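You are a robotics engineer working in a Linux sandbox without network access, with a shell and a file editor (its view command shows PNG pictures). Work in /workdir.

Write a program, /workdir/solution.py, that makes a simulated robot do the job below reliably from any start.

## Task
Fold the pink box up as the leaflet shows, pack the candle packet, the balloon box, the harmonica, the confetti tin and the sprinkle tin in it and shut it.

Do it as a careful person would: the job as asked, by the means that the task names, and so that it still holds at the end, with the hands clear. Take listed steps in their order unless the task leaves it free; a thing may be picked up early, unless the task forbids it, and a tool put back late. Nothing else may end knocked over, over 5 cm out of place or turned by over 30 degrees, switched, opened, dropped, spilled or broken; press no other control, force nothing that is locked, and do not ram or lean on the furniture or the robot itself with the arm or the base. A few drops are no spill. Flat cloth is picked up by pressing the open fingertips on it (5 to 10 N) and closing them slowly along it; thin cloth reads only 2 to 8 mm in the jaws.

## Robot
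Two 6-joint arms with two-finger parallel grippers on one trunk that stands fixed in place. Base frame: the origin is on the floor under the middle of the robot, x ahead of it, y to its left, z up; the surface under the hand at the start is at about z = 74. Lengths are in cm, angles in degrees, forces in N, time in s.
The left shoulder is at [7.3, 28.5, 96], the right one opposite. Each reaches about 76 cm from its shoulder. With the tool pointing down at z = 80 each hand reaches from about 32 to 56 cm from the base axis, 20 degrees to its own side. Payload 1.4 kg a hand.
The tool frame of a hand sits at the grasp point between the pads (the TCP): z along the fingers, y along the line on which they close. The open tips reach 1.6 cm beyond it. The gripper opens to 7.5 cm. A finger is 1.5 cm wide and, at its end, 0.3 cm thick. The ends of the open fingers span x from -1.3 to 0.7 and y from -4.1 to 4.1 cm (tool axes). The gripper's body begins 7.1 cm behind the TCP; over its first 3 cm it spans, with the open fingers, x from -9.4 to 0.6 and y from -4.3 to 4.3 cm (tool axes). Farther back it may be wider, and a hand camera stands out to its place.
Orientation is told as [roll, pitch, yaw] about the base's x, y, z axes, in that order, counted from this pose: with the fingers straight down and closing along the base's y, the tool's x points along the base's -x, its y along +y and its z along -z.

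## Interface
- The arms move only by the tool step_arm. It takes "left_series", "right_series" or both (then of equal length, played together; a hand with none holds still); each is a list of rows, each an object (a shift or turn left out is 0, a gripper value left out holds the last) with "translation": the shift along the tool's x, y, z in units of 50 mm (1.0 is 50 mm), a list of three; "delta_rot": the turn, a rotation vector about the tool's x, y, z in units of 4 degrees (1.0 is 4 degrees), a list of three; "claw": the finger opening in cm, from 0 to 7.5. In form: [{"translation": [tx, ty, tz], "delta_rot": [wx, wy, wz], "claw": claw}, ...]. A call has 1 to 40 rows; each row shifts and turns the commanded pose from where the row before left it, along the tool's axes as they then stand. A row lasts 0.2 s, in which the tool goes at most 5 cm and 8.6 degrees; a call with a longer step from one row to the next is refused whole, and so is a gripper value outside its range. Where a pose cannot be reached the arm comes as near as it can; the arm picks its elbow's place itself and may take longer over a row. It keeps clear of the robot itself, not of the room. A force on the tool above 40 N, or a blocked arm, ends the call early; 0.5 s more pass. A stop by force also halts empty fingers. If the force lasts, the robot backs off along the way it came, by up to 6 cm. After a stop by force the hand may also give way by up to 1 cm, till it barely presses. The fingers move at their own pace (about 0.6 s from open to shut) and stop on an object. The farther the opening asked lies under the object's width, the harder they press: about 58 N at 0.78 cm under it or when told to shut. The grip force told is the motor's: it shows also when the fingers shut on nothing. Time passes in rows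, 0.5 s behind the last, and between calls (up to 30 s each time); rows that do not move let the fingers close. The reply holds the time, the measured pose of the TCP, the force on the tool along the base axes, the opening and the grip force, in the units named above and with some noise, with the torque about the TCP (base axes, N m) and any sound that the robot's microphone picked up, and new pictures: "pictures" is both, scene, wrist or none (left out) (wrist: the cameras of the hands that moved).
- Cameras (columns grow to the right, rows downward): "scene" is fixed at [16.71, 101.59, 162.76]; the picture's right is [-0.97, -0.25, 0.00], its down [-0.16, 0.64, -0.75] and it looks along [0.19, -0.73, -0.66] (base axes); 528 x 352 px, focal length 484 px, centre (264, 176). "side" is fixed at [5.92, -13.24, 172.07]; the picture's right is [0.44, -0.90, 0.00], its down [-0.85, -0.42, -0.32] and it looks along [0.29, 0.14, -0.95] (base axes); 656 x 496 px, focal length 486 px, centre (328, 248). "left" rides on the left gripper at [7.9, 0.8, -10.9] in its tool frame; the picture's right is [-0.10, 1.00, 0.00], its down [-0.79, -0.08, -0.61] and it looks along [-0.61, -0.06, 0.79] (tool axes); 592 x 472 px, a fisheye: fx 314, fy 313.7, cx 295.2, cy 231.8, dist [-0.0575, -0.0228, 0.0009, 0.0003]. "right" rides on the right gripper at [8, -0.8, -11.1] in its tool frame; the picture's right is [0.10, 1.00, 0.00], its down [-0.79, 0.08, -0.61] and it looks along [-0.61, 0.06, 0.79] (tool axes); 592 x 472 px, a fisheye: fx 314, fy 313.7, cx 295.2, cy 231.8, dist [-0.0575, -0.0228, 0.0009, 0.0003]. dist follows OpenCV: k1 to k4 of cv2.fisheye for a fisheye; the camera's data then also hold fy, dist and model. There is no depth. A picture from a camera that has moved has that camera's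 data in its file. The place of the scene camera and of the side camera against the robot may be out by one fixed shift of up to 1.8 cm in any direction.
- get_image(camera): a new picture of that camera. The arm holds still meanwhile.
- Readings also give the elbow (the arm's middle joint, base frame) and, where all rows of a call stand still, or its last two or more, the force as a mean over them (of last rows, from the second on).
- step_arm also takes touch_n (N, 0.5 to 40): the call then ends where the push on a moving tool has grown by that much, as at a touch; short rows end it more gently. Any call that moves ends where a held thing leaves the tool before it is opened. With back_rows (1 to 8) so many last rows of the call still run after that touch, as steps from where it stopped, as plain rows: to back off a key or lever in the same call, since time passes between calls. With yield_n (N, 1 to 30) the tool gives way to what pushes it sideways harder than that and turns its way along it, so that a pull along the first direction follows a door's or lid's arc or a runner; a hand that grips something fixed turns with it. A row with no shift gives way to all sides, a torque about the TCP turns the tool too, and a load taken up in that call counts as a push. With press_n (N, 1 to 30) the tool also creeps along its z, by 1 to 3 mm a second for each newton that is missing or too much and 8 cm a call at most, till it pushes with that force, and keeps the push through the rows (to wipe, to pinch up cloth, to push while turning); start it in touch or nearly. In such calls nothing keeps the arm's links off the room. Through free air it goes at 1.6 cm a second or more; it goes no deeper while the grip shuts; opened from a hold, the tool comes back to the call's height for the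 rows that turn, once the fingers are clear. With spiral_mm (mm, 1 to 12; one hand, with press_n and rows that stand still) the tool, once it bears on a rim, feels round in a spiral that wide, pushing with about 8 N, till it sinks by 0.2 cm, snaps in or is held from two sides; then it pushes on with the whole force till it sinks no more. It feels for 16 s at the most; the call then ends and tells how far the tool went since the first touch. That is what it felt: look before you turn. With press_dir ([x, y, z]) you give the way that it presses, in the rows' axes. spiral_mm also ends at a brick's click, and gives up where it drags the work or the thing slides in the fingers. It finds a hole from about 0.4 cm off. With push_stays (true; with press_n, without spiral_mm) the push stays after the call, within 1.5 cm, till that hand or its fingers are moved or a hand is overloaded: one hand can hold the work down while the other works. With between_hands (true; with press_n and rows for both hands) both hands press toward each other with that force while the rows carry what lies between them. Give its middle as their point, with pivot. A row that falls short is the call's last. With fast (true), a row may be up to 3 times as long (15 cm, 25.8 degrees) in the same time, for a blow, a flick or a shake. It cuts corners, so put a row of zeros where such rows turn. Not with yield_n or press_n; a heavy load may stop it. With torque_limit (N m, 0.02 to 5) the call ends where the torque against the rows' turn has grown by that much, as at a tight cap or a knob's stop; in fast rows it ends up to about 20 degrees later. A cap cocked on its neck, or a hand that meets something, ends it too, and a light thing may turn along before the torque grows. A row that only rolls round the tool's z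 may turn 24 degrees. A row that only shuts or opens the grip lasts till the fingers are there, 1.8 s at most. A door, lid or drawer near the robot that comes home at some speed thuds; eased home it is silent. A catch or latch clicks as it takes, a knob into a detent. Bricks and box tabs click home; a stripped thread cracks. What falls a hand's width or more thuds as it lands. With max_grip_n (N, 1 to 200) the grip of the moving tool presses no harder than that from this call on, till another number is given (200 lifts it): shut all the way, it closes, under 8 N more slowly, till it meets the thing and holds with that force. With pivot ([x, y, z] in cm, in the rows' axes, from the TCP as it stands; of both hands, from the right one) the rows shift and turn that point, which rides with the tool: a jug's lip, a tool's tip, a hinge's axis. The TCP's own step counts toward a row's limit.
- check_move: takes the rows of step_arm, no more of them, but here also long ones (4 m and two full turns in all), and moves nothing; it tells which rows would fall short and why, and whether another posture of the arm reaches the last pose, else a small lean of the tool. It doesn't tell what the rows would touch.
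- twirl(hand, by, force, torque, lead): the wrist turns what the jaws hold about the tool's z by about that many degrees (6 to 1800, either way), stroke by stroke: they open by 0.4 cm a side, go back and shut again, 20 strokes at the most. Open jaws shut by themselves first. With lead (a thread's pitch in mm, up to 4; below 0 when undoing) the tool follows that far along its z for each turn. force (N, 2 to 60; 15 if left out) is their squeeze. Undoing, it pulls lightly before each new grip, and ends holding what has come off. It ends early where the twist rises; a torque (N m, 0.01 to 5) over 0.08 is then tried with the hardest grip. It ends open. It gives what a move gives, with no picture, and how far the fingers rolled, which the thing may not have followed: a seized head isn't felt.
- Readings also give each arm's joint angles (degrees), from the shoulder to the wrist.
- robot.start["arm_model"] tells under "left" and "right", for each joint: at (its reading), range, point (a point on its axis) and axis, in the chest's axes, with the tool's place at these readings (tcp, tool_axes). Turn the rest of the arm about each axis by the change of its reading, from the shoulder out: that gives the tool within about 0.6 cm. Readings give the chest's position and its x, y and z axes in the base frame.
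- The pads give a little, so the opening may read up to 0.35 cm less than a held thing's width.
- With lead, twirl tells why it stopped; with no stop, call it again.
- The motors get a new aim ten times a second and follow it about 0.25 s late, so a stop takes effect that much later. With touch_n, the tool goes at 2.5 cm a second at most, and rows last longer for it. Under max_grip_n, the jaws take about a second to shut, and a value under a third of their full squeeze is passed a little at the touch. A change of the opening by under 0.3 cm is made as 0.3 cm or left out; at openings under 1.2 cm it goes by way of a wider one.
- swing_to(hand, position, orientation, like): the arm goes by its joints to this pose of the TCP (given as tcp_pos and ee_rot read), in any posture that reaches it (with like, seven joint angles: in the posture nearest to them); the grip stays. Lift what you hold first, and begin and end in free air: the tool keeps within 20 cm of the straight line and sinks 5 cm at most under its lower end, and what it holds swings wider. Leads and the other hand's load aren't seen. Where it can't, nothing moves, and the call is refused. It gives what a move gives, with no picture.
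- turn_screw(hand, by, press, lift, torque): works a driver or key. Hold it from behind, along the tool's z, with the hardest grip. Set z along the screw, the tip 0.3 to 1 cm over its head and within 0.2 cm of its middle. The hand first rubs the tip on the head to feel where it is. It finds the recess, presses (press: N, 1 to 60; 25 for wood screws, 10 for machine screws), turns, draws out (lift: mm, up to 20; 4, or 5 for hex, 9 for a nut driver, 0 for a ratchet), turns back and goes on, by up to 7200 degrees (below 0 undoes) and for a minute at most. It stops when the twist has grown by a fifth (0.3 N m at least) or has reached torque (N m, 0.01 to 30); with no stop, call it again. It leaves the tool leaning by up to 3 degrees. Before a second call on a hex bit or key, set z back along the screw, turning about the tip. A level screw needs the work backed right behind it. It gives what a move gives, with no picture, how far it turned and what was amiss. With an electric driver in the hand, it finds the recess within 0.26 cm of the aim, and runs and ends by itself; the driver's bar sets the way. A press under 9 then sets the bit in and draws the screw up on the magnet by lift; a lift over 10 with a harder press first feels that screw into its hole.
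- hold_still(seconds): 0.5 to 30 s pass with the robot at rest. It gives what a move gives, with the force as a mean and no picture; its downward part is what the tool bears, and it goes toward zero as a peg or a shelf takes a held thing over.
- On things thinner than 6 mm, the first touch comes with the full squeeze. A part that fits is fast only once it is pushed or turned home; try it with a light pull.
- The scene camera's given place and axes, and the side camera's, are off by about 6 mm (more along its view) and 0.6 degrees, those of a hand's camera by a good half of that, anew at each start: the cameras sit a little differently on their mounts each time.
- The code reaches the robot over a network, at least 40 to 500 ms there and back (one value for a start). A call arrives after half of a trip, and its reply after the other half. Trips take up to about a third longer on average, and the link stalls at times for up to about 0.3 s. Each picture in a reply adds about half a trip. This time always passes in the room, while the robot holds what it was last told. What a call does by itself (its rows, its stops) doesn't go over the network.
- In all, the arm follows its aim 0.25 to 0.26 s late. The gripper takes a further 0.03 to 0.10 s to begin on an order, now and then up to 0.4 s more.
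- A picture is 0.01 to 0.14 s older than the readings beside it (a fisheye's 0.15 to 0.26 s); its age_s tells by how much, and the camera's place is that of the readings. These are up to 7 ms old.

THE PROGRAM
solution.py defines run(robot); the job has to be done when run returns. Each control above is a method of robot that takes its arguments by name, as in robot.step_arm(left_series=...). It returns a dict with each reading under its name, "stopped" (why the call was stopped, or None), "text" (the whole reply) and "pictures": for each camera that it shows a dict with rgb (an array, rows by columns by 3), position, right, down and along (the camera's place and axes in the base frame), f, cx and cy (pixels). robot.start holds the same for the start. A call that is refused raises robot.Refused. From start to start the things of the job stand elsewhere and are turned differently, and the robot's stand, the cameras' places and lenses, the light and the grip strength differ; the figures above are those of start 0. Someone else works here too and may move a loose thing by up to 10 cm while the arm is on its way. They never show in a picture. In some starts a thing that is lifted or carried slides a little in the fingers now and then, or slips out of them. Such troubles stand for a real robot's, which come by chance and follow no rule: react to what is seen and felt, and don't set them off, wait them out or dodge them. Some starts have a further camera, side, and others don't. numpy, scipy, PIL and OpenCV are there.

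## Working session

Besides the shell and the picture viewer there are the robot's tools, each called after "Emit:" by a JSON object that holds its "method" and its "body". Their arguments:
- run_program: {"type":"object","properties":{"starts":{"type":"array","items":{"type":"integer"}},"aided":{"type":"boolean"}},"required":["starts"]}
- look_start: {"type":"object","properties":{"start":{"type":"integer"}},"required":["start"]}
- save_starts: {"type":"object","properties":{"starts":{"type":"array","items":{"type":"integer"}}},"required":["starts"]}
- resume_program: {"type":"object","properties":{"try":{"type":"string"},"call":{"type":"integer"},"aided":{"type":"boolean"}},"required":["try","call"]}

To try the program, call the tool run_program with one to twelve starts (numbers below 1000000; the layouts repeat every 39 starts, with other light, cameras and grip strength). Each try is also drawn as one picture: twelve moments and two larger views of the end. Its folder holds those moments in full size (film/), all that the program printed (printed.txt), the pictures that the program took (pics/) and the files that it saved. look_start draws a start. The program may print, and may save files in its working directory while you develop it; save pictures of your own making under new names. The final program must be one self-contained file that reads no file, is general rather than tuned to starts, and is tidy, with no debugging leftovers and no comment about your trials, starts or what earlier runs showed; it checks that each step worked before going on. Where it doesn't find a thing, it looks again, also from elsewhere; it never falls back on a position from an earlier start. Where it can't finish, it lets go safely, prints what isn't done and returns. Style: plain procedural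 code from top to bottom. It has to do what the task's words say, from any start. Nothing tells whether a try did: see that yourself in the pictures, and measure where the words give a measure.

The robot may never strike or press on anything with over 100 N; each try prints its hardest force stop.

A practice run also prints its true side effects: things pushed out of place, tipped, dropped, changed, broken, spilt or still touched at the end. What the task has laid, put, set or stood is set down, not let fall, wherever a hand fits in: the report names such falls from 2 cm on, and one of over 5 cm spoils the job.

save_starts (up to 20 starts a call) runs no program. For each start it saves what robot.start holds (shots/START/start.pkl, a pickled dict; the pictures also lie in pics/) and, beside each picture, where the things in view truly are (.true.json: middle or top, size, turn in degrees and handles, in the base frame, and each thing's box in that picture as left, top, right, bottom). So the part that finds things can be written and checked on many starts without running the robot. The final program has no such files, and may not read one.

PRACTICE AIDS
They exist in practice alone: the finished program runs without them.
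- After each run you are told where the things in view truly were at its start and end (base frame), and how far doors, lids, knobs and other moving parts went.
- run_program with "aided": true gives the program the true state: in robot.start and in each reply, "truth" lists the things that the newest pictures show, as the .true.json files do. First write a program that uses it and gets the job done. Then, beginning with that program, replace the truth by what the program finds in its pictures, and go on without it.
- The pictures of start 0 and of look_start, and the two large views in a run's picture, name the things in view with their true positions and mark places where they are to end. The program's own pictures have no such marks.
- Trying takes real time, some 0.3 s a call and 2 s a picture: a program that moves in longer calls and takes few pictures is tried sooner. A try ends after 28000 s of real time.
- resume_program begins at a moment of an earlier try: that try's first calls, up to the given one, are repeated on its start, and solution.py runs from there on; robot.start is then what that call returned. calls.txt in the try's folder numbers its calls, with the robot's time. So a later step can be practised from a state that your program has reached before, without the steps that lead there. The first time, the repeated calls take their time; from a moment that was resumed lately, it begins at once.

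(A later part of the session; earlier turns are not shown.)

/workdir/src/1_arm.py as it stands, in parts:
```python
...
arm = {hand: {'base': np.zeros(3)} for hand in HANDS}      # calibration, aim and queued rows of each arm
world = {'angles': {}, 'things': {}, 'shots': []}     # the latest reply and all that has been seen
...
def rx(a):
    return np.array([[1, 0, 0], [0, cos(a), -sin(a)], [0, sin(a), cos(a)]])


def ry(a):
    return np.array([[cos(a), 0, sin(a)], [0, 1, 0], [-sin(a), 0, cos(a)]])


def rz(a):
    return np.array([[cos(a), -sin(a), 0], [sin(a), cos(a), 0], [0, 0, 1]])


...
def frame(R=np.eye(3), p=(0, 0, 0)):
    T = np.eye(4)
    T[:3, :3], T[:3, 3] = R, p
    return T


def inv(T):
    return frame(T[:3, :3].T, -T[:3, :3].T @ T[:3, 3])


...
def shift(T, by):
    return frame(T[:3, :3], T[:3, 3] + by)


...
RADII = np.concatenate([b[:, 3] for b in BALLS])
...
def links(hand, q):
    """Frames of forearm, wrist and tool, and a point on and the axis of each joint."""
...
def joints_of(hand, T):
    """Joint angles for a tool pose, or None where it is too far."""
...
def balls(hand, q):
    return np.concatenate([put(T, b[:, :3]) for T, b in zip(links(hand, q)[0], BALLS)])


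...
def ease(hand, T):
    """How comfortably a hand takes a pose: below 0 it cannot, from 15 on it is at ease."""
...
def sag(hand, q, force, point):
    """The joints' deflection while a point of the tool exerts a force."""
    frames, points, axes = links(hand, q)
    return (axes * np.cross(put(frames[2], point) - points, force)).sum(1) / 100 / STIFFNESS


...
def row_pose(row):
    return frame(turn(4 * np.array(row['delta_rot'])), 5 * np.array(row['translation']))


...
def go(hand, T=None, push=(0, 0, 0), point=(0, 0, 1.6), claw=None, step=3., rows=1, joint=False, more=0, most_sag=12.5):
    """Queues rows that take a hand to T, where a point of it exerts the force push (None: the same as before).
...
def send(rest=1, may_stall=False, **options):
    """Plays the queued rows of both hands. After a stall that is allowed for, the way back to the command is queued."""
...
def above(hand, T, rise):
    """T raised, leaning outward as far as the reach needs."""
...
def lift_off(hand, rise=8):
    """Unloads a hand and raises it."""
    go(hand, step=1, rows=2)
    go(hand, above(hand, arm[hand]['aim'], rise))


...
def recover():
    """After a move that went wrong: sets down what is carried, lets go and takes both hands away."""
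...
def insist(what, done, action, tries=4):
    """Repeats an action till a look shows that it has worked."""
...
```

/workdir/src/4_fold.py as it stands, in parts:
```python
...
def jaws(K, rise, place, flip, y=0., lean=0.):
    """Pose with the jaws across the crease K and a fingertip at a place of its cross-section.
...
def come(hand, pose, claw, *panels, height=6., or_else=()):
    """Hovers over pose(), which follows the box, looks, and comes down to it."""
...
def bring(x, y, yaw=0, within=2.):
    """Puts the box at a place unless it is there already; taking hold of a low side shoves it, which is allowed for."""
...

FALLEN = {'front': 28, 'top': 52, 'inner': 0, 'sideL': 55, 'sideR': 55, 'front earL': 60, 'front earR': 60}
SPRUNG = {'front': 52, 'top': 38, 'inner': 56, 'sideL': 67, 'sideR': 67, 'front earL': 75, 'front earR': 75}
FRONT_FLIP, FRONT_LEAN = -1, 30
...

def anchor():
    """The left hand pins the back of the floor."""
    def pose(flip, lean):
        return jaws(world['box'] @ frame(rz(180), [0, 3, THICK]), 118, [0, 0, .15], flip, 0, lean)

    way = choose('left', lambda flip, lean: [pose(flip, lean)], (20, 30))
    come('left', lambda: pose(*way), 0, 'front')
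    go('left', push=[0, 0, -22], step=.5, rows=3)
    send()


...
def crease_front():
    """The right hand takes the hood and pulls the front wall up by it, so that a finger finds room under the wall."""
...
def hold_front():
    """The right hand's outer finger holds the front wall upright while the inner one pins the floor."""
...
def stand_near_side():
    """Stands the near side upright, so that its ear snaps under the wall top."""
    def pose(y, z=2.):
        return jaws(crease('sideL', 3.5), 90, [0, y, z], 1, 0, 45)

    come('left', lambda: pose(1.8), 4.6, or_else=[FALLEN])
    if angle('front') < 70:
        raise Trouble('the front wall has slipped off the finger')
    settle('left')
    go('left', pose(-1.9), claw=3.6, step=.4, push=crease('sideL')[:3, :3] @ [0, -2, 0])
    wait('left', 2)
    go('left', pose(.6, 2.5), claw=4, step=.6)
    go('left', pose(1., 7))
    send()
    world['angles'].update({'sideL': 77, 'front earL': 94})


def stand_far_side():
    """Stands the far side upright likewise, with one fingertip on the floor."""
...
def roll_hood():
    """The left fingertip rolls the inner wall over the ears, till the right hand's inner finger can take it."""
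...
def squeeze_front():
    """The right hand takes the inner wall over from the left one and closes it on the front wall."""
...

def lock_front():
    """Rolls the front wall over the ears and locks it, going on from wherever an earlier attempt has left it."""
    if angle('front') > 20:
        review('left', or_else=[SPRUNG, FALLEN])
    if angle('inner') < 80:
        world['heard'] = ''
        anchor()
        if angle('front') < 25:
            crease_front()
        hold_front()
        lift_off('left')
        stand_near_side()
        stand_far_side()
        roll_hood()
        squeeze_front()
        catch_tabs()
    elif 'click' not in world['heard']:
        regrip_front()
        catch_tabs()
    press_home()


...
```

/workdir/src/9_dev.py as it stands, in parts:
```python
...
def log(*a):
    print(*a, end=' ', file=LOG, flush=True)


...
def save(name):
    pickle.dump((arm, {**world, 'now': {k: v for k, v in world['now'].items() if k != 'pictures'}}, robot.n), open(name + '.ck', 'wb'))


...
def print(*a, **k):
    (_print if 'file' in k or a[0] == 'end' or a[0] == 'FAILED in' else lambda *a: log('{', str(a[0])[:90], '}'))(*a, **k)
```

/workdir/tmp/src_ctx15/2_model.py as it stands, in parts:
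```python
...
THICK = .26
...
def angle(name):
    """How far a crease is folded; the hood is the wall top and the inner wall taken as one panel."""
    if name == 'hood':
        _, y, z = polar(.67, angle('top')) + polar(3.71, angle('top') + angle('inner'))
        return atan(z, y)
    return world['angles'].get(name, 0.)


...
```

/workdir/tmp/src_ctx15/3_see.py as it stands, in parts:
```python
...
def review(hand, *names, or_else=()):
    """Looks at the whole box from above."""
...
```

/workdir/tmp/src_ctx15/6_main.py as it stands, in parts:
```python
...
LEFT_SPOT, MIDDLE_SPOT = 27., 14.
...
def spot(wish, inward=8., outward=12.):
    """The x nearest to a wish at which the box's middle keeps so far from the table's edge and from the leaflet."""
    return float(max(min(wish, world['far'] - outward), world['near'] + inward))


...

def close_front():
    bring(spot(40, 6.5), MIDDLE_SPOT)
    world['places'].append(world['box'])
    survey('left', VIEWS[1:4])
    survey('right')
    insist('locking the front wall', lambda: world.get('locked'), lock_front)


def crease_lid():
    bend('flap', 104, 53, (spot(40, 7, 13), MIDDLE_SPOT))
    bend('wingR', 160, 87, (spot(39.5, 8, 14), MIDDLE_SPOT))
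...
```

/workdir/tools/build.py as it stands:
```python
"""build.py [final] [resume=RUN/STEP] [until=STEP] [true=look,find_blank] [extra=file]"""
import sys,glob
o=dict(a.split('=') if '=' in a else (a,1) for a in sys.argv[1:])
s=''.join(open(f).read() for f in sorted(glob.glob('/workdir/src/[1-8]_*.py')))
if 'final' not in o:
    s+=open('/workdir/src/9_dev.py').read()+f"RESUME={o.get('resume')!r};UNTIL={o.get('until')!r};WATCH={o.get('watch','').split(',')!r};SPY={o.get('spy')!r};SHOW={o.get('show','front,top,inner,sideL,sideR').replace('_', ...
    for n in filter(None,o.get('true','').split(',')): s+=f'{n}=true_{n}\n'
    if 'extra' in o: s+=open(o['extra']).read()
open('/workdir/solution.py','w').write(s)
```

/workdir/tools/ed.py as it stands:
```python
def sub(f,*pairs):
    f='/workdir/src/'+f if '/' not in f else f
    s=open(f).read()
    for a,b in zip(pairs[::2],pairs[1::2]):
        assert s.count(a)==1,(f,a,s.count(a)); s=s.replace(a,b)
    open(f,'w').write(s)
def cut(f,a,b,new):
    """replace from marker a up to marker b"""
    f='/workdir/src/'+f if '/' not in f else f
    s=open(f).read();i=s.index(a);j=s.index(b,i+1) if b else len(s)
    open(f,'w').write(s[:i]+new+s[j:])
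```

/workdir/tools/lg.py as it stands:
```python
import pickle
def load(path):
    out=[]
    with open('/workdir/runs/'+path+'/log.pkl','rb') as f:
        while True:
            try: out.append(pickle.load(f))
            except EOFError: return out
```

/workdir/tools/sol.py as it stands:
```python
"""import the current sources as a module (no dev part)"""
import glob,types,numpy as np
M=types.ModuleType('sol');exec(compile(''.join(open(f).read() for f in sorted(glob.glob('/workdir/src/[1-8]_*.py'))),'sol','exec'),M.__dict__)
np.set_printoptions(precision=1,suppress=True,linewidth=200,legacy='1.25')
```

```bash
cd /workdir && cat > tmp/cl.py <<'E'
import sys,glob,pickle,re;sys.path.insert(0,'/workdir/tools')
from lg import load
from sol import *
def P(r,h):
    ro,p,y=r[h+'_ee_rot'];return M.frame(M.rz(y)@M.ry(p)@M.rx(ro)@M.DOWN,r[h+'_tcp_pos'])
def cl(A,B):
    qa,qb=M.joints_of('left',A),M.joints_of('right',B)
    if qa is None or qb is None: return 99,0,0
    D=np.linalg.norm(M.balls('left',qa)[:,None]-M.balls('right',qb)[None],axis=2)-M.RADII[:,None]-M.RADII
    return (round(D.min(),1),*map(int,np.unravel_index(D.argmin(),D.shape)))
data=[]
for d in sorted(glob.glob('/workdir/runs/118_*')+glob.glob('/workdir/runs/12[345]_*')):
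    C={};prev={};name=d.split('/')[-1];bad=False
    if name[:3] in('124','125'):
        a=pickle.load(open('/workdir/runs/123_start49/256_anchor.ck','rb'))[0];C={h:a[h]['command'] for h in M.HANDS};prev=dict(C)
    for e in load(name):
        if e[0]!='call' or e[2] in('get_image','check_move'): continue
        r=e[4];k=e[3]
        if e[2]=='swing_to':
            h=k['hand'];ro,p,y=k['orientation'];C[h]=M.frame(M.rz(y)@M.ry(p)@M.rx(ro)@M.DOWN,k['position'])
        elif len(C)==2:
            why=next((str(v) for kk,v in r.items() if 'out of reach' in kk),'');row=int(why.split()[1]) if why else 99
            for i in range(max(len(k.get(h+'_series',[])) for h in M.HANDS)):
                for h in M.HANDS:
                    if h+'_series' in k: C[h]=C[h]@M.row_pose(k[h+'_series'][i])
                if i+1<=row and (i+1<row or 'other arm' in why):
                    mv=[h for h in M.HANDS if h+'_series' in k]
                    data.append((name,e[1],i+1,i+1==row,C['left'],C['right'],prev['left'],prev['right'],mv,why))
            if why: C={}
        for h in M.HANDS:
            prev[h]=P(r,h)
            if r['stopped'] and len(C)==2: C[h]=prev[h]
pickle.dump(data,open('/workdir/tmp/cl.pkl','wb'))
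def both(x):
    L,R=(x[4] if 'left' in x[8] else x[6]),(x[5] if 'right' in x[8] else x[7])
    return cl(x[4],x[5]),cl(L,R)
for x in data:
    if x[3]: print('HIT',x[:3],x[8],both(x),x[9][-30:])
near=[x for x in data if not x[3] and np.linalg.norm(x[4][:3,3]-x[5][:3,3])<25]
res={}
for x in near:
    b=both(x);key=x[:2]
    if key not in res or b[0][0]<res[key][0][0]: res[key]=(*b,x[8])
for key,v in sorted(res.items(),key=lambda kv:kv[1][0][0])[:12]: print(key,v)
print()
for key,v in sorted(res.items(),key=lambda kv:kv[1][1][0])[:12]: print(key,v)
E
python tmp/cl.py
```

```text
HIT ('118_start2', 279, 8) ['right'] ((4.6, 1, 7), (4.6, 2, 7)) ort by 0.4 cm and 0.0 degrees)
HIT ('123_start49', 373, 3) ['right'] ((0.9, 14, 21), (-2.1, 16, 21)) ort by 0.9 cm and 1.0 degrees)
HIT ('123_start66', 302, 1) ['left', 'right'] ((4.2, 1, 7), (4.2, 1, 7)) ort by 2.2 cm and 0.0 degrees)
HIT ('124_start49', 342, 2) ['left', 'right'] ((4.1, 1, 7), (4.1, 1, 7)) ort by 2.5 cm and 0.0 degrees)
HIT ('125_start49', 279, 5) ['left'] ((-0.4, 16, 7), (0.1, 16, 15)) ort by 1.7 cm and 1.0 degrees)
HIT ('125_start49', 286, 4) ['left'] ((-1.9, 16, 7), (-1.9, 16, 7)) ort by 0.8 cm and 0.0 degrees)
HIT ('125_start49', 319, 1) ['right'] ((-0.7, 5, 7), (-2.2, 16, 20)) ort by 1.1 cm and 1.0 degrees)
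HIT ('125_start49', 326, 6) ['left'] ((-1.6, 16, 7), (-1.4, 16, 7)) ort by 0.7 cm and 0.0 degrees)
HIT ('125_start49', 348, 3) ['left'] ((-0.5, 16, 17), (-0.6, 16, 17)) ort by 0.9 cm and 0.0 degrees)
('125_start49', 305) ((-1.2, 16, 17), (-1.2, 16, 17), ['left'])
('125_start49', 286) ((-1.1, 16, 7), (-1.1, 16, 7), ['left'])
('125_start49', 326) ((-0.4, 16, 7), (-0.1, 16, 7), ['left'])
('123_start49', 313) ((-0.2, 18, 7), (0.2, 18, 7), ['right'])
('123_start49', 311) ((-0.1, 18, 7), (-0.3, 18, 7), ['left'])
('123_start49', 336) ((-0.1, 18, 7), (-0.3, 18, 7), ['left'])
('123_start49', 338) ((-0.1, 18, 7), (-0.1, 18, 7), ['right'])
('118_start2', 269) ((-0.0, 18, 7), (-0.2, 18, 7), ['left'])
('118_start2', 271) ((-0.0, 18, 7), (0.1, 18, 7), ['left'])
('125_start49', 279) ((0.1, 16, 7), (-0.1, 16, 15), ['left'])
('125_start49', 318) ((0.3, 5, 7), (-1.1, 16, 20), ['right'])
('123_start49', 373) ((0.4, 14, 21), (-1.1, 16, 20), ['right'])

('125_start49', 278) ((0.9, 8, 7), (-2.1, 16, 15), ['right'])
('125_start49', 277) ((0.8, 7, 15), (-1.5, 16, 17), ['right'])
('123_start66', 251) ((1.6, 14, 17), (-1.3, 16, 17), ['right'])
('125_start49', 276) ((0.6, 7, 15), (-1.3, 16, 20), ['right'])
('125_start49', 305) ((-1.2, 16, 17), (-1.2, 16, 17), ['left'])
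('123_start49', 277) ((1.0, 16, 17), (-1.1, 16, 13), ['right'])
('123_start49', 373) ((0.4, 14, 21), (-1.1, 16, 20), ['right'])
('125_start49', 286) ((-1.1, 16, 7), (-1.1, 16, 7), ['left'])
('125_start49', 318) ((0.3, 5, 7), (-1.1, 16, 20), ['right'])
('123_start49', 276) ((1.3, 12, 20), (-0.9, 16, 17), ['right'])
('123_start66', 250) ((2.9, 12, 20), (-0.9, 16, 17), ['right'])
('123_start49', 371) ((0.8, 14, 21), (-0.7, 16, 20), ['right'])
```

```bash
cd /workdir && cat > tmp/an.py <<'E'
import sys,pickle;sys.path.insert(0,'/workdir/tools')
from sol import *
a,w,n=pickle.load(open('/workdir/runs/123_start49/256_anchor.ck','rb'));M.arm.update(a);M.world.update(w)
D=[x for x in pickle.load(open('/workdir/tmp/cl.pkl','rb')) if x[0]=='125_start49' and 264<=x[1]<=278]
B0=M.frame(M.rz(2),[41.1,14.3,74])
R=[M.inv(B0)@x[k] for x in D[::3]+D[-1:] for k in (5,7)]
def cl(qa,qb): return (np.linalg.norm(M.balls('left',qa)[:,None]-M.balls('right',qb)[None],axis=2)-M.RADII[:,None]-M.RADII).min()
for x,y,rise,lean in [(0,4.5,118,20),(0,4.5,118,30),(0,3,118,20),(0,3,126,20),(0,3,134,20),(0,3.5,130,20),(0,3.5,130,10),(0,3.5,130,0),(0,3.5,130,30),(2,3.5,130,20),(-2,3.5,130,20),(0,3.5,140,10)]:
    o=[]
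    for bx,by,yaw in ((38,14,0),(41,14,2),(44,15,-3),(41,12.5,5)):
        B=M.frame(M.rz(yaw),[bx,by,74]);best=None
        for flip in (1,-1):
            T=M.jaws(B@M.frame(M.rz(180),[x,y,.26]),rise,[0,0,.15],flip,0,lean);q=M.joints_of('left',T)
            if M.ease('left',T)<3: continue
            s=M.sag('left',q,np.array([0,0,-22.]),(0,0,1.6));qs=[q,q+s,M.joints_of('left',M.above('left',T,4)),M.joints_of('left',M.above('left',T,8))]
            Q=[M.joints_of('right',B@r) for r in R];Q=[k for k in Q if k is not None]
            o.append('%+d e%d %.1f/%.1f s%d'%(flip,M.ease('left',T),min(cl(u,v) for u in qs[:2] for v in Q),min(cl(u,v) for u in qs[2:] for v in Q[-2:]),np.abs(s).max()))
    print(x,y,rise,lean,' | '.join(o))
E
python tmp/an.py
```

```text
0 4.5 118 20 -1 e15 -0.4/-0.4 s9 | -1 e15 -0.4/-0.1 s9 | -1 e15 -0.4/-0.3 s10 | -1 e15 -0.4/0.1 s9
0 4.5 118 30 -1 e15 -1.1/-0.6 s13 | -1 e15 -1.1/-0.2 s13 | -1 e15 -1.1/-0.5 s12 | -1 e15 -1.1/0.1 s15
0 3 118 20 -1 e15 -1.5/-1.5 s9 | -1 e15 -1.5/-1.3 s9 | -1 e15 -1.5/-1.5 s9 | -1 e15 -1.5/-1.1 s10
0 3 126 20 -1 e15 -0.3/-0.3 s11 | -1 e15 -0.3/-0.0 s11 | -1 e15 -0.3/-0.2 s12 | -1 e15 -0.3/0.2 s10
0 3 134 20 -1 e15 1.1/1.1 s14 | -1 e15 1.1/1.4 s14 | -1 e15 1.1/1.2 s15 | -1 e15 1.1/1.6 s13
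0 3.5 130 20 -1 e15 0.8/0.8 s13 | -1 e15 0.8/1.1 s13 | -1 e15 0.8/0.9 s13 | -1 e15 0.8/1.3 s12
0 3.5 130 10 -1 e15 1.3/1.4 s14 | -1 e15 1.3/1.6 s14 | -1 e15 1.3/1.5 s14 | -1 e15 1.3/1.8 s14
0 3.5 130 0 -1 e15 2.2/2.4 s14 | -1 e15 2.2/2.4 s15 | -1 e15 2.2/2.4 s14 | -1 e15 2.2/2.4 s15
0 3.5 130 30 -1 e15 -0.1/0.5 s13 | -1 e15 -0.1/0.9 s14 | -1 e15 -0.1/0.6 s12 | -1 e15 -0.1/1.2 s16
2 3.5 130 20 -1 e15 1.3/1.5 s13 | -1 e15 1.3/1.7 s13 | -1 e15 1.3/1.6 s13 | -1 e15 1.3/1.9 s12
-2 3.5 130 20 -1 e15 -0.0/0.6 s13 | -1 e15 -0.0/0.9 s13 | -1 e15 -0.0/0.7 s13 | -1 e15 -0.0/1.3 s12
0 3.5 140 10 -1 e15 2.6/2.8 s17 | -1 e15 2.6/2.8 s17 | -1 e15 2.6/2.8 s17 | -1 e15 2.6/2.8 s16
```

```bash
cd /workdir && python - <<'E'
import sys;sys.path.insert(0,'tools')
from ed import *
cut('src/4_fold.py','def anchor():','    go(\'left\', push=[0, 0, -22], step=.5, rows=3)','''def anchor():
    """The left hand pins the back of the floor, leaning away from the right one."""
    def pose():
        return jaws(world['box'] @ frame(rz(180), [-1, -3.5, THICK]) @ frame(p=[0, 0, 0]), 128, [0, 0, .15], -1, 0, 5)

    come('left', pose, 0, 'front')
''')
E
python - <<'E'
import sys;sys.path.insert(0,'/workdir/tools')
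from ed import *
sub('/workdir/src/4_fold.py',"frame(rz(180), [-1, -3.5, THICK]) @ frame(p=[0, 0, 0]), 128","frame(rz(180), [1, 3.5, THICK]), 128",
"FALLEN = {'front': 28, 'top': 52, 'inner': 0, 'sideL': 55, 'sideR': 55, 'front earL': 60, 'front earR': 60}",
"FALLEN = [{'front': a, 'top': 50, 'inner': 0, 'sideL': 55, 'sideR': 55, 'front earL': 61, 'front earR': 61} for a in (30, 48)]",
"or_else=[FALLEN]","or_else=FALLEN","or_else=[SPRUNG, FALLEN]","or_else=[SPRUNG, *FALLEN]")
E
cat > dev/lock2.py <<'E'
def first():
    world['heard'] = ''
    anchor(); crease_front(); hold_front(); lift_off('left'); stand_near_side(); stand_far_side(); roll_hood()
    recover(); log('\nRETRY'); save('sprung')
    insist('locking the front wall', lambda: world.get('locked'), lock_front, tries=2)
E
python tools/build.py resume=123_start49/256_anchor extra=dev/lock2.py until=first
```

```text
(no output)
```

Emit:
{"method": "resume_program", "body": {"try": "123_start49", "call": 256, "aided": true}}

```text
start 49: the program ran to its end; ended at 872 s after 104 calls; force stops 0; side effects: none; picture: runs/126_start49/film.png
truly, at the start (base frame, cm): pink box middle [41.7, 27.8, 74.1], turned -35.0 degrees; candle packet middle [32.7, -8.4, 74.8], turned -154.0 degrees; pink box inside top [41.8, 27.9, 74.3], turned -35.0 degrees; balloon box middle [57.7, 7.6, 74.9], turned -94.0 degrees; harmonica middle [48.6, 1.2, 74.8], turned 98.0 degrees; confetti tin middle [54.7, -9.2, 74.8], turned 98.0 degrees; sprinkle tin middle [29.2, 3.2, 74.9], turned -69.0 degrees; pink box front wall middle [36.7, 20.7, 74.1], turned to -0.0 degrees (shut 90.0, open 0.0); pink box left front ear middle [27.2, 27.3, 74.1], turned to 0.0 degrees (shut 90.0, open 0.0); pink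 box wall top middle [35.4, 18.8, 74.1], turned to -0.0 degrees (shut 90.0, open 0.0); pink box inner wall middle [34.1, 17.0, 74.1], turned to 0.0 degrees (shut 90.0, open 0.0); pink box left side middle [32.2, 34.5, 74.1], turned to 0.0 degrees (shut 90.0, open 0.0); pink box right front ear middle [46.1, 13.9, 74.1], turned to 0.0 degrees (shut 90.0, open 0.0); pink box left back ear middle [37.2, 41.4, 74.1], turned to 0.0 degrees (shut 90.0, open 0.0); pink box back wall middle [46.7, 34.8, 74.1], turned to -0.0 degrees (shut 90.0, open 0.0); pink box right side middle [51.2, 21.0, 74.1], turned to 0.0 degrees (shut 90.0, open 0.0)
truly, at the end (base frame, cm): pink box middle [42.0, 22.9, 74.2], turned 1.0 degrees; candle packet middle [44.3, -32.0, 74.8], turned -92.0 degrees; pink box inside top [42.0, 23.0, 74.3], turned 1.0 degrees; balloon box middle [42.3, -13.8, 74.9], turned -64.0 degrees; harmonica middle [45.0, -24.0, 74.8], turned 7.0 degrees; confetti tin middle [52.6, -13.8, 74.8], turned 119.0 degrees; sprinkle tin middle [32.3, -18.0, 74.9], turned -102.0 degrees; pink box left back ear middle [31.2, 31.3, 75.8], turned to 0.0 degrees (shut 90.0, open 0.0); pink box left lid wing middle [31.2, 39.7, 74.2], turned to 0.0 degrees (shut 90.0, open 0.0); pink box lid middle [41.9, 39.6, 74.2], turned to 0.0 degrees (shut 90.0, open 0.0); pink box back wall middle [42.0, 31.5, 74.2], turned to -0.0 degrees (shut 90.0, open 0.0); pink box left side middle [31.3, 22.8, 75.8], turned to 56.7 degrees (shut 90.0, open 0.0); pink box lid flap middle [41.8, 47.3, 74.2], turned to 0.0 degrees (shut 90.0, open 0.0); pink box left front ear middle [33.2, 15.4, 77.0], turned to 63.5 degrees (shut 90.0, open 0.0); pink box right back ear middle [52.8, 31.5, 75.7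], turned to 0.2 degrees (shut 90.0, open 0.0); pink box right lid wing middle [52.5, 39.9, 74.2], turned to 0.1 degrees (shut 90.0, open 0.0)
truly, parts that move: pink box front wall turns from 90 (shut) to 0 (open) degrees: -0 at the start, -0 to 90.6 on the way, 49.8 at the end; pink box left front ear turns from 90 (shut) to 0 (open) degrees: 0 at the start, 0 to 107 on the way, 63.5 at the end; pink box wall top turns from 90 (shut) to 0 (open) degrees: -0 at the start, -0 to 97.2 on the way, 41.5 at the end; pink box inner wall turns from 90 (shut) to 0 (open) degrees: 0 at the start, -4.4 to 39.8 on the way, 15.5 at the end; pink box left side turns from 90 (shut) to 0 (open) degrees: 0 at the start, 0 to 90 on the way, 56.7 at the end; pink box right front ear turns from 90 (shut) to 0 (open) degrees: 0 at the start, 0 to 107.3 on the way, 64.1 at the end; pink box left back ear turns from 90 (shut) to 0 (open) degrees: 0 at the start, 0 to 0 on the way, 0 at the end; pink box back wall turns from 90 (shut) to 0 (open) degrees: -0 at the start, -0.1 to 3 on the way, -0 at the end
FAILED in first 354 locking the front wall
```

```bash
cd /workdir && cat runs/126_start49/trace.txt | cut -c1-1500; echo; python tools/w.py 126_start49 302 336 fr,top,in,sL,sR right,left | cut -c1-130; grep -n "recover" -A0 runs/126_start49/calls.txt | head -3; ls runs/126_start49/*.ck
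```

```text
FIRST 256: anchor [258 fr=1 @41,14/2] crease_front swing(right) >77 hold_front [272 @41,14/1] stand_near_side [281 @41,14/2] stand_far_side [287 sL=83 @41,14/1] [291 sR=76] roll_hood swing(left) >224 >224 recover 
RETRY [317 in=0(18) @42,17/0] anchor [319 fr=61(48) in=0(18) @42,17/1] hold_front [322 fr=58(48) in=0(18) @41,17/0 e0.8] stand_near_side <STOP 330 stopped in row 15 (left hand): the arm was blocked (arm near the other> { locking the front wall: stopped in row 15 (left hand): the arm was blocked (arm near the o } recover <STOP 331 stopped in row 5 (left hand): the arm was blocked (arm near the other > [337 top=37(54) in=56(17) @42,20/0] anchor [339 fr=33(48) top=32(54) in=51(17) @42,20/1] hold_front [342 top=33(54) in=51(17) @42,20/0 e0.6] { locking the front wall: the right hand cannot reach its aim } recover 
FAILED locking the front wall ['first', 'insist'] recover 

302 fr=88 top=62 in=19 sL=81 sR=81 @41.0,14.4/2 l5.4,-3.8,4.7 F0,-1,-9 w0.0  
303 fr=88 top=63 in=30 sL=82 sR=82 @41.0,14.4/2 l5.5,-3.8,4.2 F1,-1,-8 w0.0  
304 fr=88 top=66 in=32 sL=83 sR=83 @41.0,14.4/2 l5.5,-3.9,4.0 F1,-4,-9 w0.0  
305 fr=87 top=67 in=36 sL=84 sR=84 @41.0,14.4/2 l5.4,-3.9,3.7 F-1,-5,-11 w0.0  
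306 fr=88 top=97 in=40 sL=90 sR=90 @41.0,14.4/2 l5.4,-4.4,1.9 F1,-3,-8 w0.0  
307 fr=88 top=97 in=34 sL=90 sR=90 @41.0,14.4/2 l5.5,-4.2,2.4 F1,-1,-2 w0.0  
308 fr=88 top=97 in=34 sL=90 sR=90 @41.0,14.4/2 r0.0,-4.2,0.5 F0,1,-3 w5.4  
309 fr=72 top=63 in=21 sL=77 sR=77 @41.9,16.7/0 l5.6,-5.2,6.9 F-5,-2,8 w1.4  
310 fr=48 top=54 in=18 sL=60 sR=56 @41.7,17.3/1 r-1.2,-7.5,7.6 F0,1,0 w6.9  
311 fr=48 top=54 in=18 sL=60 sR=56 @41.7,17.3/1  
312 fr=48 top=54 in=18 sL=60 sR=56 @41.7,17.3/1  
313 fr=48 top=54 in=18 sL=60 sR=56 @41.7,17.3/1 l-9.4,21.0,16.3 F-1,0,0 w1.5  
314 sL=60 @41.7,17.3/1 r-10.7,-55.2,16.3 F-2,0,-1 w6.9  
315 fr=48 top=54 in=18 sL=60 sR=56 @41.7,17.3/1 l-0.7,-5.0,17.0 F2,-1,0 w7.5  
316 fr=48 top=54 in=18 sL=60 sR=56 @41.7,17.3/1 l-0.7,-5.0,17.0 F2,-1,1 w7.5  
318 fr=48 top=54 in=18 sL=60 sR=56 @41.7,17.3/1 l0.7,3.6,7.7 F-1,-1,0 w0.0  
320 fr=48 top=54 in=18 sL=60 sR=56 @41.7,17.3/1 l0.6,3.9,-0.2 F-1,0,-18 w0.0  
321 fr=48 top=54 in=18 sL=60 sR=56 @41.7,17.3/1 r-0.3,-8.4,8.6 F0,1,-1 w7.5  
323 fr=48 top=54 in=18 sR=56 @41.7,17.3/1 r-0.9,-8.2,2.5 F1,2,0 w7.5  
324 fr=48 top=54 in=18 sL=59 sR=56 @41.7,17.3/1 r-0.9,-6.0,2.4 F1,1,0 w7.5  
325 fr=64 top=49 in=17 sL=57 sR=54 @41.7,17.3/1 r-0.6,-4.4,3.0 F1,4,0 w7.5  
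326 fr=81 top=45 in=16 sL=57 sR=54 @41.7,17.3/1 r-0.6,-3.9,2.7 F3,6,-2 w6.4  
327 fr=90 top=41 in=15 sL=57 sR=54 @41.7,17.3/1 r-0.6,-3.7,2.0 F2,7,-2 w5.5  
328 fr=85 top=41 in=15 sL=57 sR=54 @41.7,17.3/1 r-0.4,-4.1,0.9 F2,5,-2 w5.5  
329 fr=82 top=43 in=16 sL=57 sR=54 @41.7,17.3/1 r-0.8,-4.7,0.1 F-1,-2,-14 w5.5  
330 fr=56 top=55 in=17 sL=57 sR=54 @41.9,19.8/1 l-2.0,1.1,8.2 F1,0,0 w4.6 t hand): the arm was blocked (arm near 
331 fr=55 top=56 in=17 sL=57 sR=54 @41.9,19.9/1 l-1.7,1.1,8.9 F1,0,-1 w6.1  hand): the arm was blocked (arm near  
332 fr=48 top=54 in=17 sL=57 sR=54 @41.9,19.9/1 r-0.1,-6.7,8.7 F0,0,0 w6.9  
333 fr=48 top=54 in=17 sL=57 sR=54 @41.9,19.9/1 l-9.5,18.4,16.2 F-1,0,1 w6.1  
334 sL=57 @41.9,19.9/1 r-10.9,-57.7,16.4 F-1,-1,0 w6.9  
335 fr=48 top=54 in=17 sL=57 sR=54 @41.9,19.9/1 l-0.7,-5.1,16.4 F2,-1,1 w7.5  
336 fr=48 top=54 in=17 sL=57 sR=54 @41.9,19.9/1 l-0.7,-5.1,16.4 F2,-1,2 w7.5  
runs/126_start49/256_anchor.ck
runs/126_start49/259_crease_front.ck
runs/126_start49/285_stand_far_side.ck
runs/126_start49/291_roll_hood.ck
runs/126_start49/317_anchor.ck
runs/126_start49/320_hold_front.ck
runs/126_start49/337_anchor.ck
runs/126_start49/340_hold_front.ck
runs/126_start49/sprung.ck
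```

```bash
cd /workdir && cat > tools/clear.py <<'E'
"""clear.py LIMIT RUNS..: calls in which the two arms' commanded poses come nearer than LIMIT (upper arms included)"""
import sys,glob,pickle,re;sys.path.insert(0,'/workdir/tools')
from lg import load
from sol import *
def P(r,h):
    ro,p,y=r[h+'_ee_rot'];return M.frame(M.rz(y)@M.ry(p)@M.rx(ro)@M.DOWN,r[h+'_tcp_pos'])
def B(h,T):
    q=M.joints_of(h,T)
    if q is None: return None
    p=M.links(h,q)[1]
    return np.r_[M.balls(h,q),np.linspace(p[1],p[2],6)]
RAD=np.r_[M.RADII,[4.5]*6]
def cl(A,C):
    a,b=B('left',A),B('right',C)
    if a is None or b is None: return 99,0,0
    D=np.linalg.norm(a[:,None]-b[None],axis=2)-RAD[:,None]-RAD
    return (round(float(D.min()),1),*map(int,np.unravel_index(D.argmin(),D.shape)))
lim=float(sys.argv[1])
for name in sys.argv[2:]:
    C={};prev={};out=[];L=load(name)
    cks=sorted((int(f.split('/')[-1].split('_')[0]),f) for f in glob.glob(f'/workdir/runs/{name}/[0-9]*.ck'))
    if cks and cks[0][0]>60:
        a=pickle.load(open(cks[0][1],'rb'))[0];C={h:a[h]['command'] for h in M.HANDS};prev=dict(C)
    for e in L:
        if e[0]!='call' or e[2] in('get_image','check_move'): continue
        r=e[4];k=e[3];best=(99,)
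        if e[2]=='swing_to':
            h=k['hand'];ro,p,y=k['orientation'];C[h]=M.frame(M.rz(y)@M.ry(p)@M.rx(ro)@M.DOWN,k['position'])
        elif len(C)==2:
            why=next((str(v) for kk,v in r.items() if 'out of reach' in kk),'');row=int(why.split()[1]) if why else int(r['stopped'].split()[3]) if r['stopped'] else 99
            for i in range(min(row,max(len(k.get(h+'_series',[])) for h in M.HANDS))):
                for h in M.HANDS:
                    if h+'_series' in k: C[h]=C[h]@M.row_pose(k[h+'_series'][i])
                best=min(best,(*cl(C['left'],C['right']),i+1))
            if best[0]<lim or 'other' in why+str(r['stopped']):
                fn=[f for n,f in cks if n<e[1]]
                out.append(f"{e[1]}{fn[-1].split('/')[-1].split('_',1)[1][:-3] if fn else ''}{''.join(h[0] for h in M.HANDS if h+'_series' in k).upper()}{best}".replace(' ','')+('HIT' if 'other' in why+str(r['stopped']) else ''))
            if why: C={}
        for h in M.HANDS:
            prev[h]=P(r,h)
            if r['stopped'] and len(C)==2: C[h]=prev[h]
    print(name,*out)
E
python tools/clear.py 1.6 123_start39 123_start40 123_start52 124_start49 126_start49; python tools/clear.py -9 118_start2 123_start66
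```

```text
123_start39 233catch_tabsL(1.4,18,7,1) 235catch_tabsL(1.5,18,7,6)
123_start40
123_start52
124_start49 295hold_frontL(0.8,16,7,5) 298hold_frontL(1.5,18,7,10) 305stand_far_sideL(1.4,18,13,12) 306stand_far_sideL(1.5,18,13,1) 328catch_tabsL(1.5,18,7,2) 330catch_tabsL(1.5,18,7,1) 342catch_tabsLR(4.1,1,7,2)HIT
126_start49 309roll_hoodL(1.4,16,13,5) 310roll_hoodR(1.5,16,13,6) 330hold_frontL(2.3,21,7,15)HIT 331hold_frontL(0.9,16,7,5)HIT
118_start2 279catch_tabsR(4.4,2,7,5)HIT
123_start66 302catch_tabsLR(4.2,1,7,1)HIT
```

```bash
cd /workdir && python - <<'E'
import sys;sys.path.insert(0,'/workdir/tools')
from ed import *
sub('/workdir/src/4_fold.py',"""        hold_front()
        lift_off('left')
""","""        hold_front()
        go('left', step=1, rows=2)
        go('left', shift(arm['left']['aim'], world['box'][:3, :3] @ [0, 5, 7]))
""","""FALLEN = [{'front': a, 'top': 50, 'inner': 0, 'sideL': 55, 'sideR': 55, 'front earL': 61, 'front earR': 61} for a in (30, 48)]""",
"""FALLEN = [{'front': front, 'top': 50, 'inner': inner, 'sideL': 55, 'sideR': 55, 'front earL': 61, 'front earR': 61}
          for front, inner in ((30, 0), (48, 0), (48, 20))]""")
cut('/workdir/src/4_fold.py','def lock_front():',"        world['heard'] = ''",'''def lock_front():
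    """Rolls the front wall over the ears and locks it, going on from wherever an earlier attempt has left it."""
    if angle('inner') < 80:
''')
sub('/workdir/src/6_main.py',"""def close_front():
    bring(spot(40, 6.5), MIDDLE_SPOT)
""","""def close_front():
    def action():
        if angle('front') > 12:
            review('left', or_else=[SPRUNG, *FALLEN])
        bring(*place)
        lock_front()

    place = spot(40, 6.5), MIDDLE_SPOT
    bring(*place)
""","lambda: world.get('locked'), lock_front)","lambda: world.get('locked'), action)")
E
cat > dev/lock2.py <<'E'
def first():
    world['heard'] = ''
    anchor(); crease_front(); hold_front(); go('left', step=1, rows=2); go('left', shift(arm['left']['aim'], world['box'][:3, :3] @ [0, 5, 7])); stand_near_side(); stand_far_side(); roll_hood(); squeeze_front()
    go('right', claw=5.4, rows=3); go('right', shift(arm['right']['aim'],[0,0,6])); send(max_grip_n=200)
    recover(); log('\nRETRY'); save('sprung')
    def action():
        if angle('front') > 12:
            review('left', or_else=[SPRUNG, *FALLEN])
        bring(40, 14)
        lock_front()
    insist('locking the front wall', lambda: world.get('locked'), action, tries=2)
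E
python tools/build.py resume=123_start49/256_anchor extra=dev/lock2.py until=first
```

```text
(no output)
```

Emit:
{"method": "resume_program", "body": {"try": "123_start49", "call": 256, "aided": true}}

```text
start 49: the program ran to its end; ended at 881 s after 113 calls; force stops 0; side effects: none; picture: runs/127_start49/film.png
truly, at the start (base frame, cm): pink box middle [41.7, 27.8, 74.1], turned -35.0 degrees; candle packet middle [32.7, -8.4, 74.8], turned -154.0 degrees; pink box inside top [41.8, 27.9, 74.3], turned -35.0 degrees; balloon box middle [57.7, 7.6, 74.9], turned -94.0 degrees; harmonica middle [48.6, 1.2, 74.8], turned 98.0 degrees; confetti tin middle [54.7, -9.2, 74.8], turned 98.0 degrees; sprinkle tin middle [29.2, 3.2, 74.9], turned -69.0 degrees; pink box front wall middle [36.7, 20.7, 74.1], turned to -0.0 degrees (shut 90.0, open 0.0); pink box left front ear middle [27.2, 27.3, 74.1], turned to 0.0 degrees (shut 90.0, open 0.0); pink box wall top middle [35.4, 18.8, 74.1], turned to -0.0 degrees (shut 90.0, open 0.0); pink box inner wall middle [34.1, 17.0, 74.1], turned to 0.0 degrees (shut 90.0, open 0.0); pink box left side middle [32.2, 34.5, 74.1], turned to 0.0 degrees (shut 90.0, open 0.0); pink box right front ear middle [46.1, 13.9, 74.1], turned to 0.0 degrees (shut 90.0, open 0.0); pink box left back ear middle [37.2, 41.4, 74.1], turned to 0.0 degrees (shut 90.0, open 0.0); pink box back wall middle [46.7, 34.8, 74.1], turned to -0.0 degrees (shut 90.0, open 0.0); pink box right side middle [51.2, 21.0, 74.1], turned to 0.0 degrees (shut 90.0, open 0.0)
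truly, at the end (base frame, cm): pink box middle [40.9, 14.7, 74.2], turned 2.0 degrees; candle packet middle [44.3, -32.0, 74.8], turned -92.0 degrees; pink box inside top [40.8, 14.9, 74.3], turned 2.0 degrees; balloon box middle [42.3, -13.8, 74.9], turned -64.0 degrees; harmonica middle [45.0, -24.0, 74.8], turned 7.0 degrees; confetti tin middle [52.6, -13.8, 74.8], turned 119.0 degrees; sprinkle tin middle [32.3, -18.0, 74.9], turned -102.0 degrees; pink box left lid wing middle [29.7, 31.4, 74.2], turned to 0.0 degrees (shut 90.0, open 0.0); pink box lid flap middle [40.2, 39.1, 74.2], turned to 0.0 degrees (shut 90.0, open 0.0); pink box lid middle [40.4, 31.4, 74.2], turned to -0.0 degrees (shut 90.0, open 0.0); pink box left back ear middle [30.0, 23.0, 75.8], turned to 0.0 degrees (shut 90.0, open 0.0); pink box back wall middle [40.6, 23.3, 74.2], turned to 0.0 degrees (shut 90.0, open 0.0); pink box right lid wing middle [51.0, 32.0, 74.2], turned to 0.4 degrees (shut 90.0, open 0.0); pink box left side middle [30.2, 14.4, 75.9], turned to 60.4 degrees (shut 90.0, open 0.0); pink box right back ear middle [51.3, 23.6, 75.8], turned to 0.2 degrees (shut 90.0, open 0.0); pink box left front ear middle [32.5, 7.5, 77.0], turned to 73.1 degrees (shut 90.0, open 0.0)
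truly, parts that move: pink box front wall turns from 90 (shut) to 0 (open) degrees: -0 at the start, -0 to 94.1 on the way, 48 at the end; pink box left front ear turns from 90 (shut) to 0 (open) degrees: 0 at the start, 0 to 111.4 on the way, 73.1 at the end; pink box wall top turns from 90 (shut) to 0 (open) degrees: -0 at the start, -0 to 98.1 on the way, 39.7 at the end; pink box inner wall turns from 90 (shut) to 0 (open) degrees: 0 at the start, -3.1 to 109.2 on the way, 48.1 at the end; pink box left side turns from 90 (shut) to 0 (open) degrees: 0 at the start, 0 to 90.1 on the way, 60.4 at the end; pink box right front ear turns from 90 (shut) to 0 (open) degrees: 0 at the start, 0 to 111 on the way, 75.5 at the end; pink box left back ear turns from 90 (shut) to 0 (open) degrees: 0 at the start, 0 to 0 on the way, 0 at the end; pink box back wall turns from 90 (shut) to 0 (open) degrees: -0 at the start, -0.3 to 2.8 on the way, 0 at the end
FAILED in first 365 locking the front wall
```

```bash
cd /workdir; cat runs/127_start49/trace.txt | cut -c1-1500; echo; python tools/w.py 127_start49 314 365 fr,top,in,sL,sR right,left | cut -c1-130
```

```text
FIRST 256: anchor [258 fr=1 @41,14/2] crease_front [261 @40,14/1 e1.0] swing(right) >72 hold_front [270 @41,14/1] stand_near_side [279 @41,14/2] stand_far_side [285 sL=83 @41,14/1] [290 sR=77] roll_hood swing(left) >226 >226 squeeze_front recover 
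RETRY anchor [324 fr=82(52) @41,15/1 q202/138] hold_front [327 fr=77(51) @39,13/1 e2.4] [329 fr=69(50) e2.3] stand_near_side [338 fr=30(68) top=50(39) in=0(48) feL=63(91) feR=61(94) @41,14/2] [340 fr=30(68) top=50(39) in=0(48) feL=63(91) feR=61(94) q139/77] { locking the front wall: the front wall has slipped off the finger } recover [350 top=28(40) @41,15/1] anchor [352 fr=-16(48) top=26(40)] crease_front [LOST 71 122 ] { locking the front wall: the box does not look as it should } recover 
FAILED locking the front wall ['first', 'insist'] recover 

314 fr=52 top=46 in=52 sL=69 sR=68 @40.9,14.4/2 l5.6,-4.0,14.7 F1,0,1 w1.5  
315 fr=52 top=46 in=52 sL=69 sR=68 @40.9,14.4/2 r-0.0,-6.6,14.5 F1,1,1 w6.9  
316 fr=52 top=46 in=52 sL=69 sR=68 @40.9,14.4/2  
317 fr=52 top=46 in=52 sL=69 sR=68 @40.9,14.4/2  
318 fr=52 top=46 in=52 sL=69 sR=68 @40.9,14.4/2 l-8.3,23.9,16.2 F-1,0,0 w1.5  
319 sL=69 @40.9,14.4/2 r-10.8,-52.1,16.3 F-1,1,0 w6.9  
320 fr=52 top=46 in=52 sL=69 sR=68 @40.9,14.4/2 l0.2,-2.1,16.9 F2,-1,0 w7.5  
321 fr=52 top=46 in=52 sL=69 sR=68 @40.9,14.4/2 l0.2,-2.1,16.9 F2,-1,0 w7.5  
323 fr=52 top=46 in=52 sL=69 sR=68 @40.9,14.4/2 l0.9,3.5,7.7 F-2,-1,0 w0.0  
325 fr=51 top=46 in=52 sL=69 sR=68 @40.9,14.4/2 l0.5,4.0,-0.2 F-2,1,-19 w0.0  
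326 fr=51 top=46 in=52 sL=69 sR=68 @40.9,14.4/2 r-0.3,-8.3,8.5 F1,1,-1 w7.5  
328 fr=50 top=46 in=52 sL=69 sR=68 @40.9,14.4/2 r-2.0,-10.4,7.9 F-1,-1,-1 w7.5  
330 fr=68 top=44 in=53 sR=67 @40.9,14.4/2 r-2.0,-8.5,3.7 F2,3,-4 w7.5  
331 fr=49 top=43 in=51 sL=62 sR=60 @40.9,14.4/2 r-1.8,-6.8,2.7 F0,2,0 w7.5  
332 fr=52 top=43 in=51 sL=62 sR=59 @40.9,14.4/2 r-1.9,-5.1,2.4 F1,4,0 w7.5  
333 fr=64 top=42 in=50 sL=62 sR=59 @40.9,14.4/2 r-1.8,-5.0,2.2 F0,4,-1 w6.4  
334 fr=74 top=39 in=48 sL=61 sR=59 @40.9,14.4/2 r-1.9,-4.8,1.8 F-1,5,-2 w5.5  
335 fr=70 top=39 in=48 sL=61 sR=58 @40.9,14.4/2 r-1.9,-5.1,0.8 F1,3,-2 w5.5  
336 fr=68 top=39 in=48 sL=61 sR=58 @40.9,14.4/2 r-2.3,-5.6,0.1 F0,-2,-14 w5.5  
337 fr=68 top=39 in=48 sL=61 sR=58 @40.9,14.4/2 l-13.2,2.0,8.3 F0,0,0 w4.6  
339 fr=68 top=39 in=48 sL=61 sR=58 @40.9,14.4/2 l-11.6,3.4,8.3 F1,0,0 w4.6  
341 fr=68 top=39 in=48 sL=61 sR=58 @40.9,14.4/2 r-2.0,-5.4,0.5 F1,1,-2 w5.5  
342 fr=68 top=39 in=48 sL=61 sR=58 @40.9,14.4/2 l-11.7,3.3,16.4 F1,0,0 w6.1  
343 fr=48 top=40 in=48 sL=60 sR=57 @40.9,14.7/2 r-2.2,-6.1,7.8 F-1,-1,0 w6.9  
344 fr=48 top=40 in=48 sL=60 sR=57 @40.9,14.7/2  
345 fr=48 top=40 in=48 sL=60 sR=57 @40.9,14.7/2  
346 fr=48 top=40 in=48 sL=60 sR=57 @40.9,14.7/2 l-8.2,23.7,16.3 F1,0,0 w6.1  
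347 sL=60 @40.9,14.7/2 r-10.8,-52.3,16.4 F-2,1,0 w6.9  
348 fr=48 top=40 in=48 sL=60 sR=57 @40.9,14.7/2 l-0.1,-2.4,17.0 F0,0,0 w7.5  
349 fr=48 top=40 in=48 sL=60 sR=57 @40.9,14.7/2 l-0.1,-2.4,17.0 F-1,0,-1 w7.5  
351 fr=48 top=40 in=48 sL=60 sR=57 @40.9,14.7/2 l0.8,3.5,7.6 F-2,1,1 w0.0  
353 fr=48 top=40 in=48 sL=60 sR=57 @40.9,14.7/2 l0.3,4.0,-0.2 F0,1,-19 w0.0  
354 fr=48 top=40 in=48 sL=60 sR=57 @40.9,14.7/2 r-0.7,-14.3,4.0 F1,1,-1 w4.5  
356 fr=48 top=40 in=48 sL=60 sR=57 @40.9,14.7/2 r-0.6,-14.2,9.3 F-1,0,0 w7.5  
358 fr=48 top=40 in=48 sL=60 sR=57 @40.9,14.7/2 r-0.8,-14.2,14.0 F0,0,1 w7.5  
360 fr=48 top=40 in=48 sL=60 sR=57 @40.9,14.7/2 l0.4,3.7,0.3 F1,-1,-3 w0.0  
361 fr=48 top=40 in=48 sL=60 sR=57 @40.9,14.7/2 l0.2,3.7,8.0 F-2,0,1 w1.5  
362 fr=48 top=40 in=48 sL=60 sR=57 @40.9,14.7/2  
363 fr=48 top=40 in=48 sL=60 sR=57 @40.9,14.7/2  
364 fr=48 top=40 in=48 @40.9,14.7/2 l-8.2,23.7,16.3 F-1,-1,0 w1.5  
365 sL=60 @40.9,14.7/2 r-10.8,-52.5,16.4 F0,1,1 w7.5  
```

```bash
cd /workdir && python - <<'E'
import sys;sys.path.insert(0,'/workdir/tools')
from ed import *
sub('/workdir/src/4_fold.py',"    come('left', pose, 0, 'front')","    come('left', pose, 0)","SPRUNG = {'front': 52, 'top': 38, 'inner': 56, 'sideL': 67, 'sideR': 67,","SPRUNG = {'front': 51, 'top': 42, 'inner': 52, 'sideL': 65, 'sideR': 65,")
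E
python tools/build.py resume=123_start49/256_anchor extra=dev/lock2.py until=first
```

```text
(no output)
```

Emit:
{"method": "resume_program", "body": {"try": "123_start49", "call": 256, "aided": true}}

```text
start 49: the program ran to its end; ended at 936 s after 140 calls; force stops 0; side effects: none; picture: runs/128_start49/film.png
truly, at the start (base frame, cm): pink box middle [41.7, 27.8, 74.1], turned -35.0 degrees; candle packet middle [32.7, -8.4, 74.8], turned -154.0 degrees; pink box inside top [41.8, 27.9, 74.3], turned -35.0 degrees; balloon box middle [57.7, 7.6, 74.9], turned -94.0 degrees; harmonica middle [48.6, 1.2, 74.8], turned 98.0 degrees; confetti tin middle [54.7, -9.2, 74.8], turned 98.0 degrees; sprinkle tin middle [29.2, 3.2, 74.9], turned -69.0 degrees; pink box front wall middle [36.7, 20.7, 74.1], turned to -0.0 degrees (shut 90.0, open 0.0); pink box left front ear middle [27.2, 27.3, 74.1], turned to 0.0 degrees (shut 90.0, open 0.0); pink box wall top middle [35.4, 18.8, 74.1], turned to -0.0 degrees (shut 90.0, open 0.0); pink box inner wall middle [34.1, 17.0, 74.1], turned to 0.0 degrees (shut 90.0, open 0.0); pink box left side middle [32.2, 34.5, 74.1], turned to 0.0 degrees (shut 90.0, open 0.0); pink box right front ear middle [46.1, 13.9, 74.1], turned to 0.0 degrees (shut 90.0, open 0.0); pink box left back ear middle [37.2, 41.4, 74.1], turned to 0.0 degrees (shut 90.0, open 0.0); pink box back wall middle [46.7, 34.8, 74.1], turned to -0.0 degrees (shut 90.0, open 0.0); pink box right side middle [51.2, 21.0, 74.1], turned to 0.0 degrees (shut 90.0, open 0.0)
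truly, at the end (base frame, cm): pink box middle [40.6, 14.5, 74.2], turned 3.0 degrees; candle packet middle [44.3, -32.0, 74.8], turned -92.0 degrees; pink box inside top [40.5, 14.7, 74.3], turned 3.0 degrees; balloon box middle [42.3, -13.8, 74.9], turned -64.0 degrees; harmonica middle [45.0, -24.0, 74.8], turned 7.0 degrees; confetti tin middle [52.6, -13.8, 74.8], turned 119.0 degrees; sprinkle tin middle [32.3, -18.0, 74.9], turned -102.0 degrees; pink box wall top middle [40.8, 8.2, 78.1], turned to 90.7 degrees (shut 90.0, open 0.0); pink box inner wall middle [40.8, 8.6, 76.1], turned to 88.3 degrees (shut 90.0, open 0.0); pink box front wall middle [40.9, 7.8, 76.1], turned to 89.2 degrees (shut 90.0, open 0.0); pink box left front ear middle [33.6, 7.9, 76.1], turned to 89.5 degrees (shut 90.0, open 0.0); pink box right front ear middle [48.1, 8.5, 76.1], turned to 89.5 degrees (shut 90.0, open 0.0); pink box left side middle [30.9, 14.1, 76.1], turned to 89.0 degrees (shut 90.0, open 0.0); pink box right side middle [50.2, 15.0, 76.1], turned to 89.0 degrees (shut 90.0, open 0.0); pink box back wall middle [40.2, 23.1, 74.2], turned to -0.0 degrees (shut 90.0, open 0.0); pink box left back ear middle [30.5, 22.6, 76.1], turned to 0.0 degrees (shut 90.0, open 0.0)
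truly, parts that move: pink box front wall turns from 90 (shut) to 0 (open) degrees: -0 at the start, -0 to 96.6 on the way, 89.2 at the end; pink box left front ear turns from 90 (shut) to 0 (open) degrees: 0 at the start, 0 to 114.3 on the way, 89.5 at the end; pink box wall top turns from 90 (shut) to 0 (open) degrees: -0 at the start, -0 to 96.8 on the way, 90.7 at the end; pink box inner wall turns from 90 (shut) to 0 (open) degrees: 0 at the start, -3.6 to 113 on the way, 88.3 at the end; pink box left side turns from 90 (shut) to 0 (open) degrees: 0 at the start, 0 to 89.9 on the way, 89 at the end; pink box right front ear turns from 90 (shut) to 0 (open) degrees: 0 at the start, 0 to 114.1 on the way, 89.5 at the end; pink box left back ear turns from 90 (shut) to 0 (open) degrees: 0 at the start, 0 to 0 on the way, 0 at the end; pink box back wall turns from 90 (shut) to 0 (open) degrees: -0 at the start, -0.6 to 3.4 on the way, -0 at the end
end 396 {'sL': 89, 'sR': 89, 'feL': 90, 'feR': 90, 'top': 90, 'fr': 89, 'in': 89}
```

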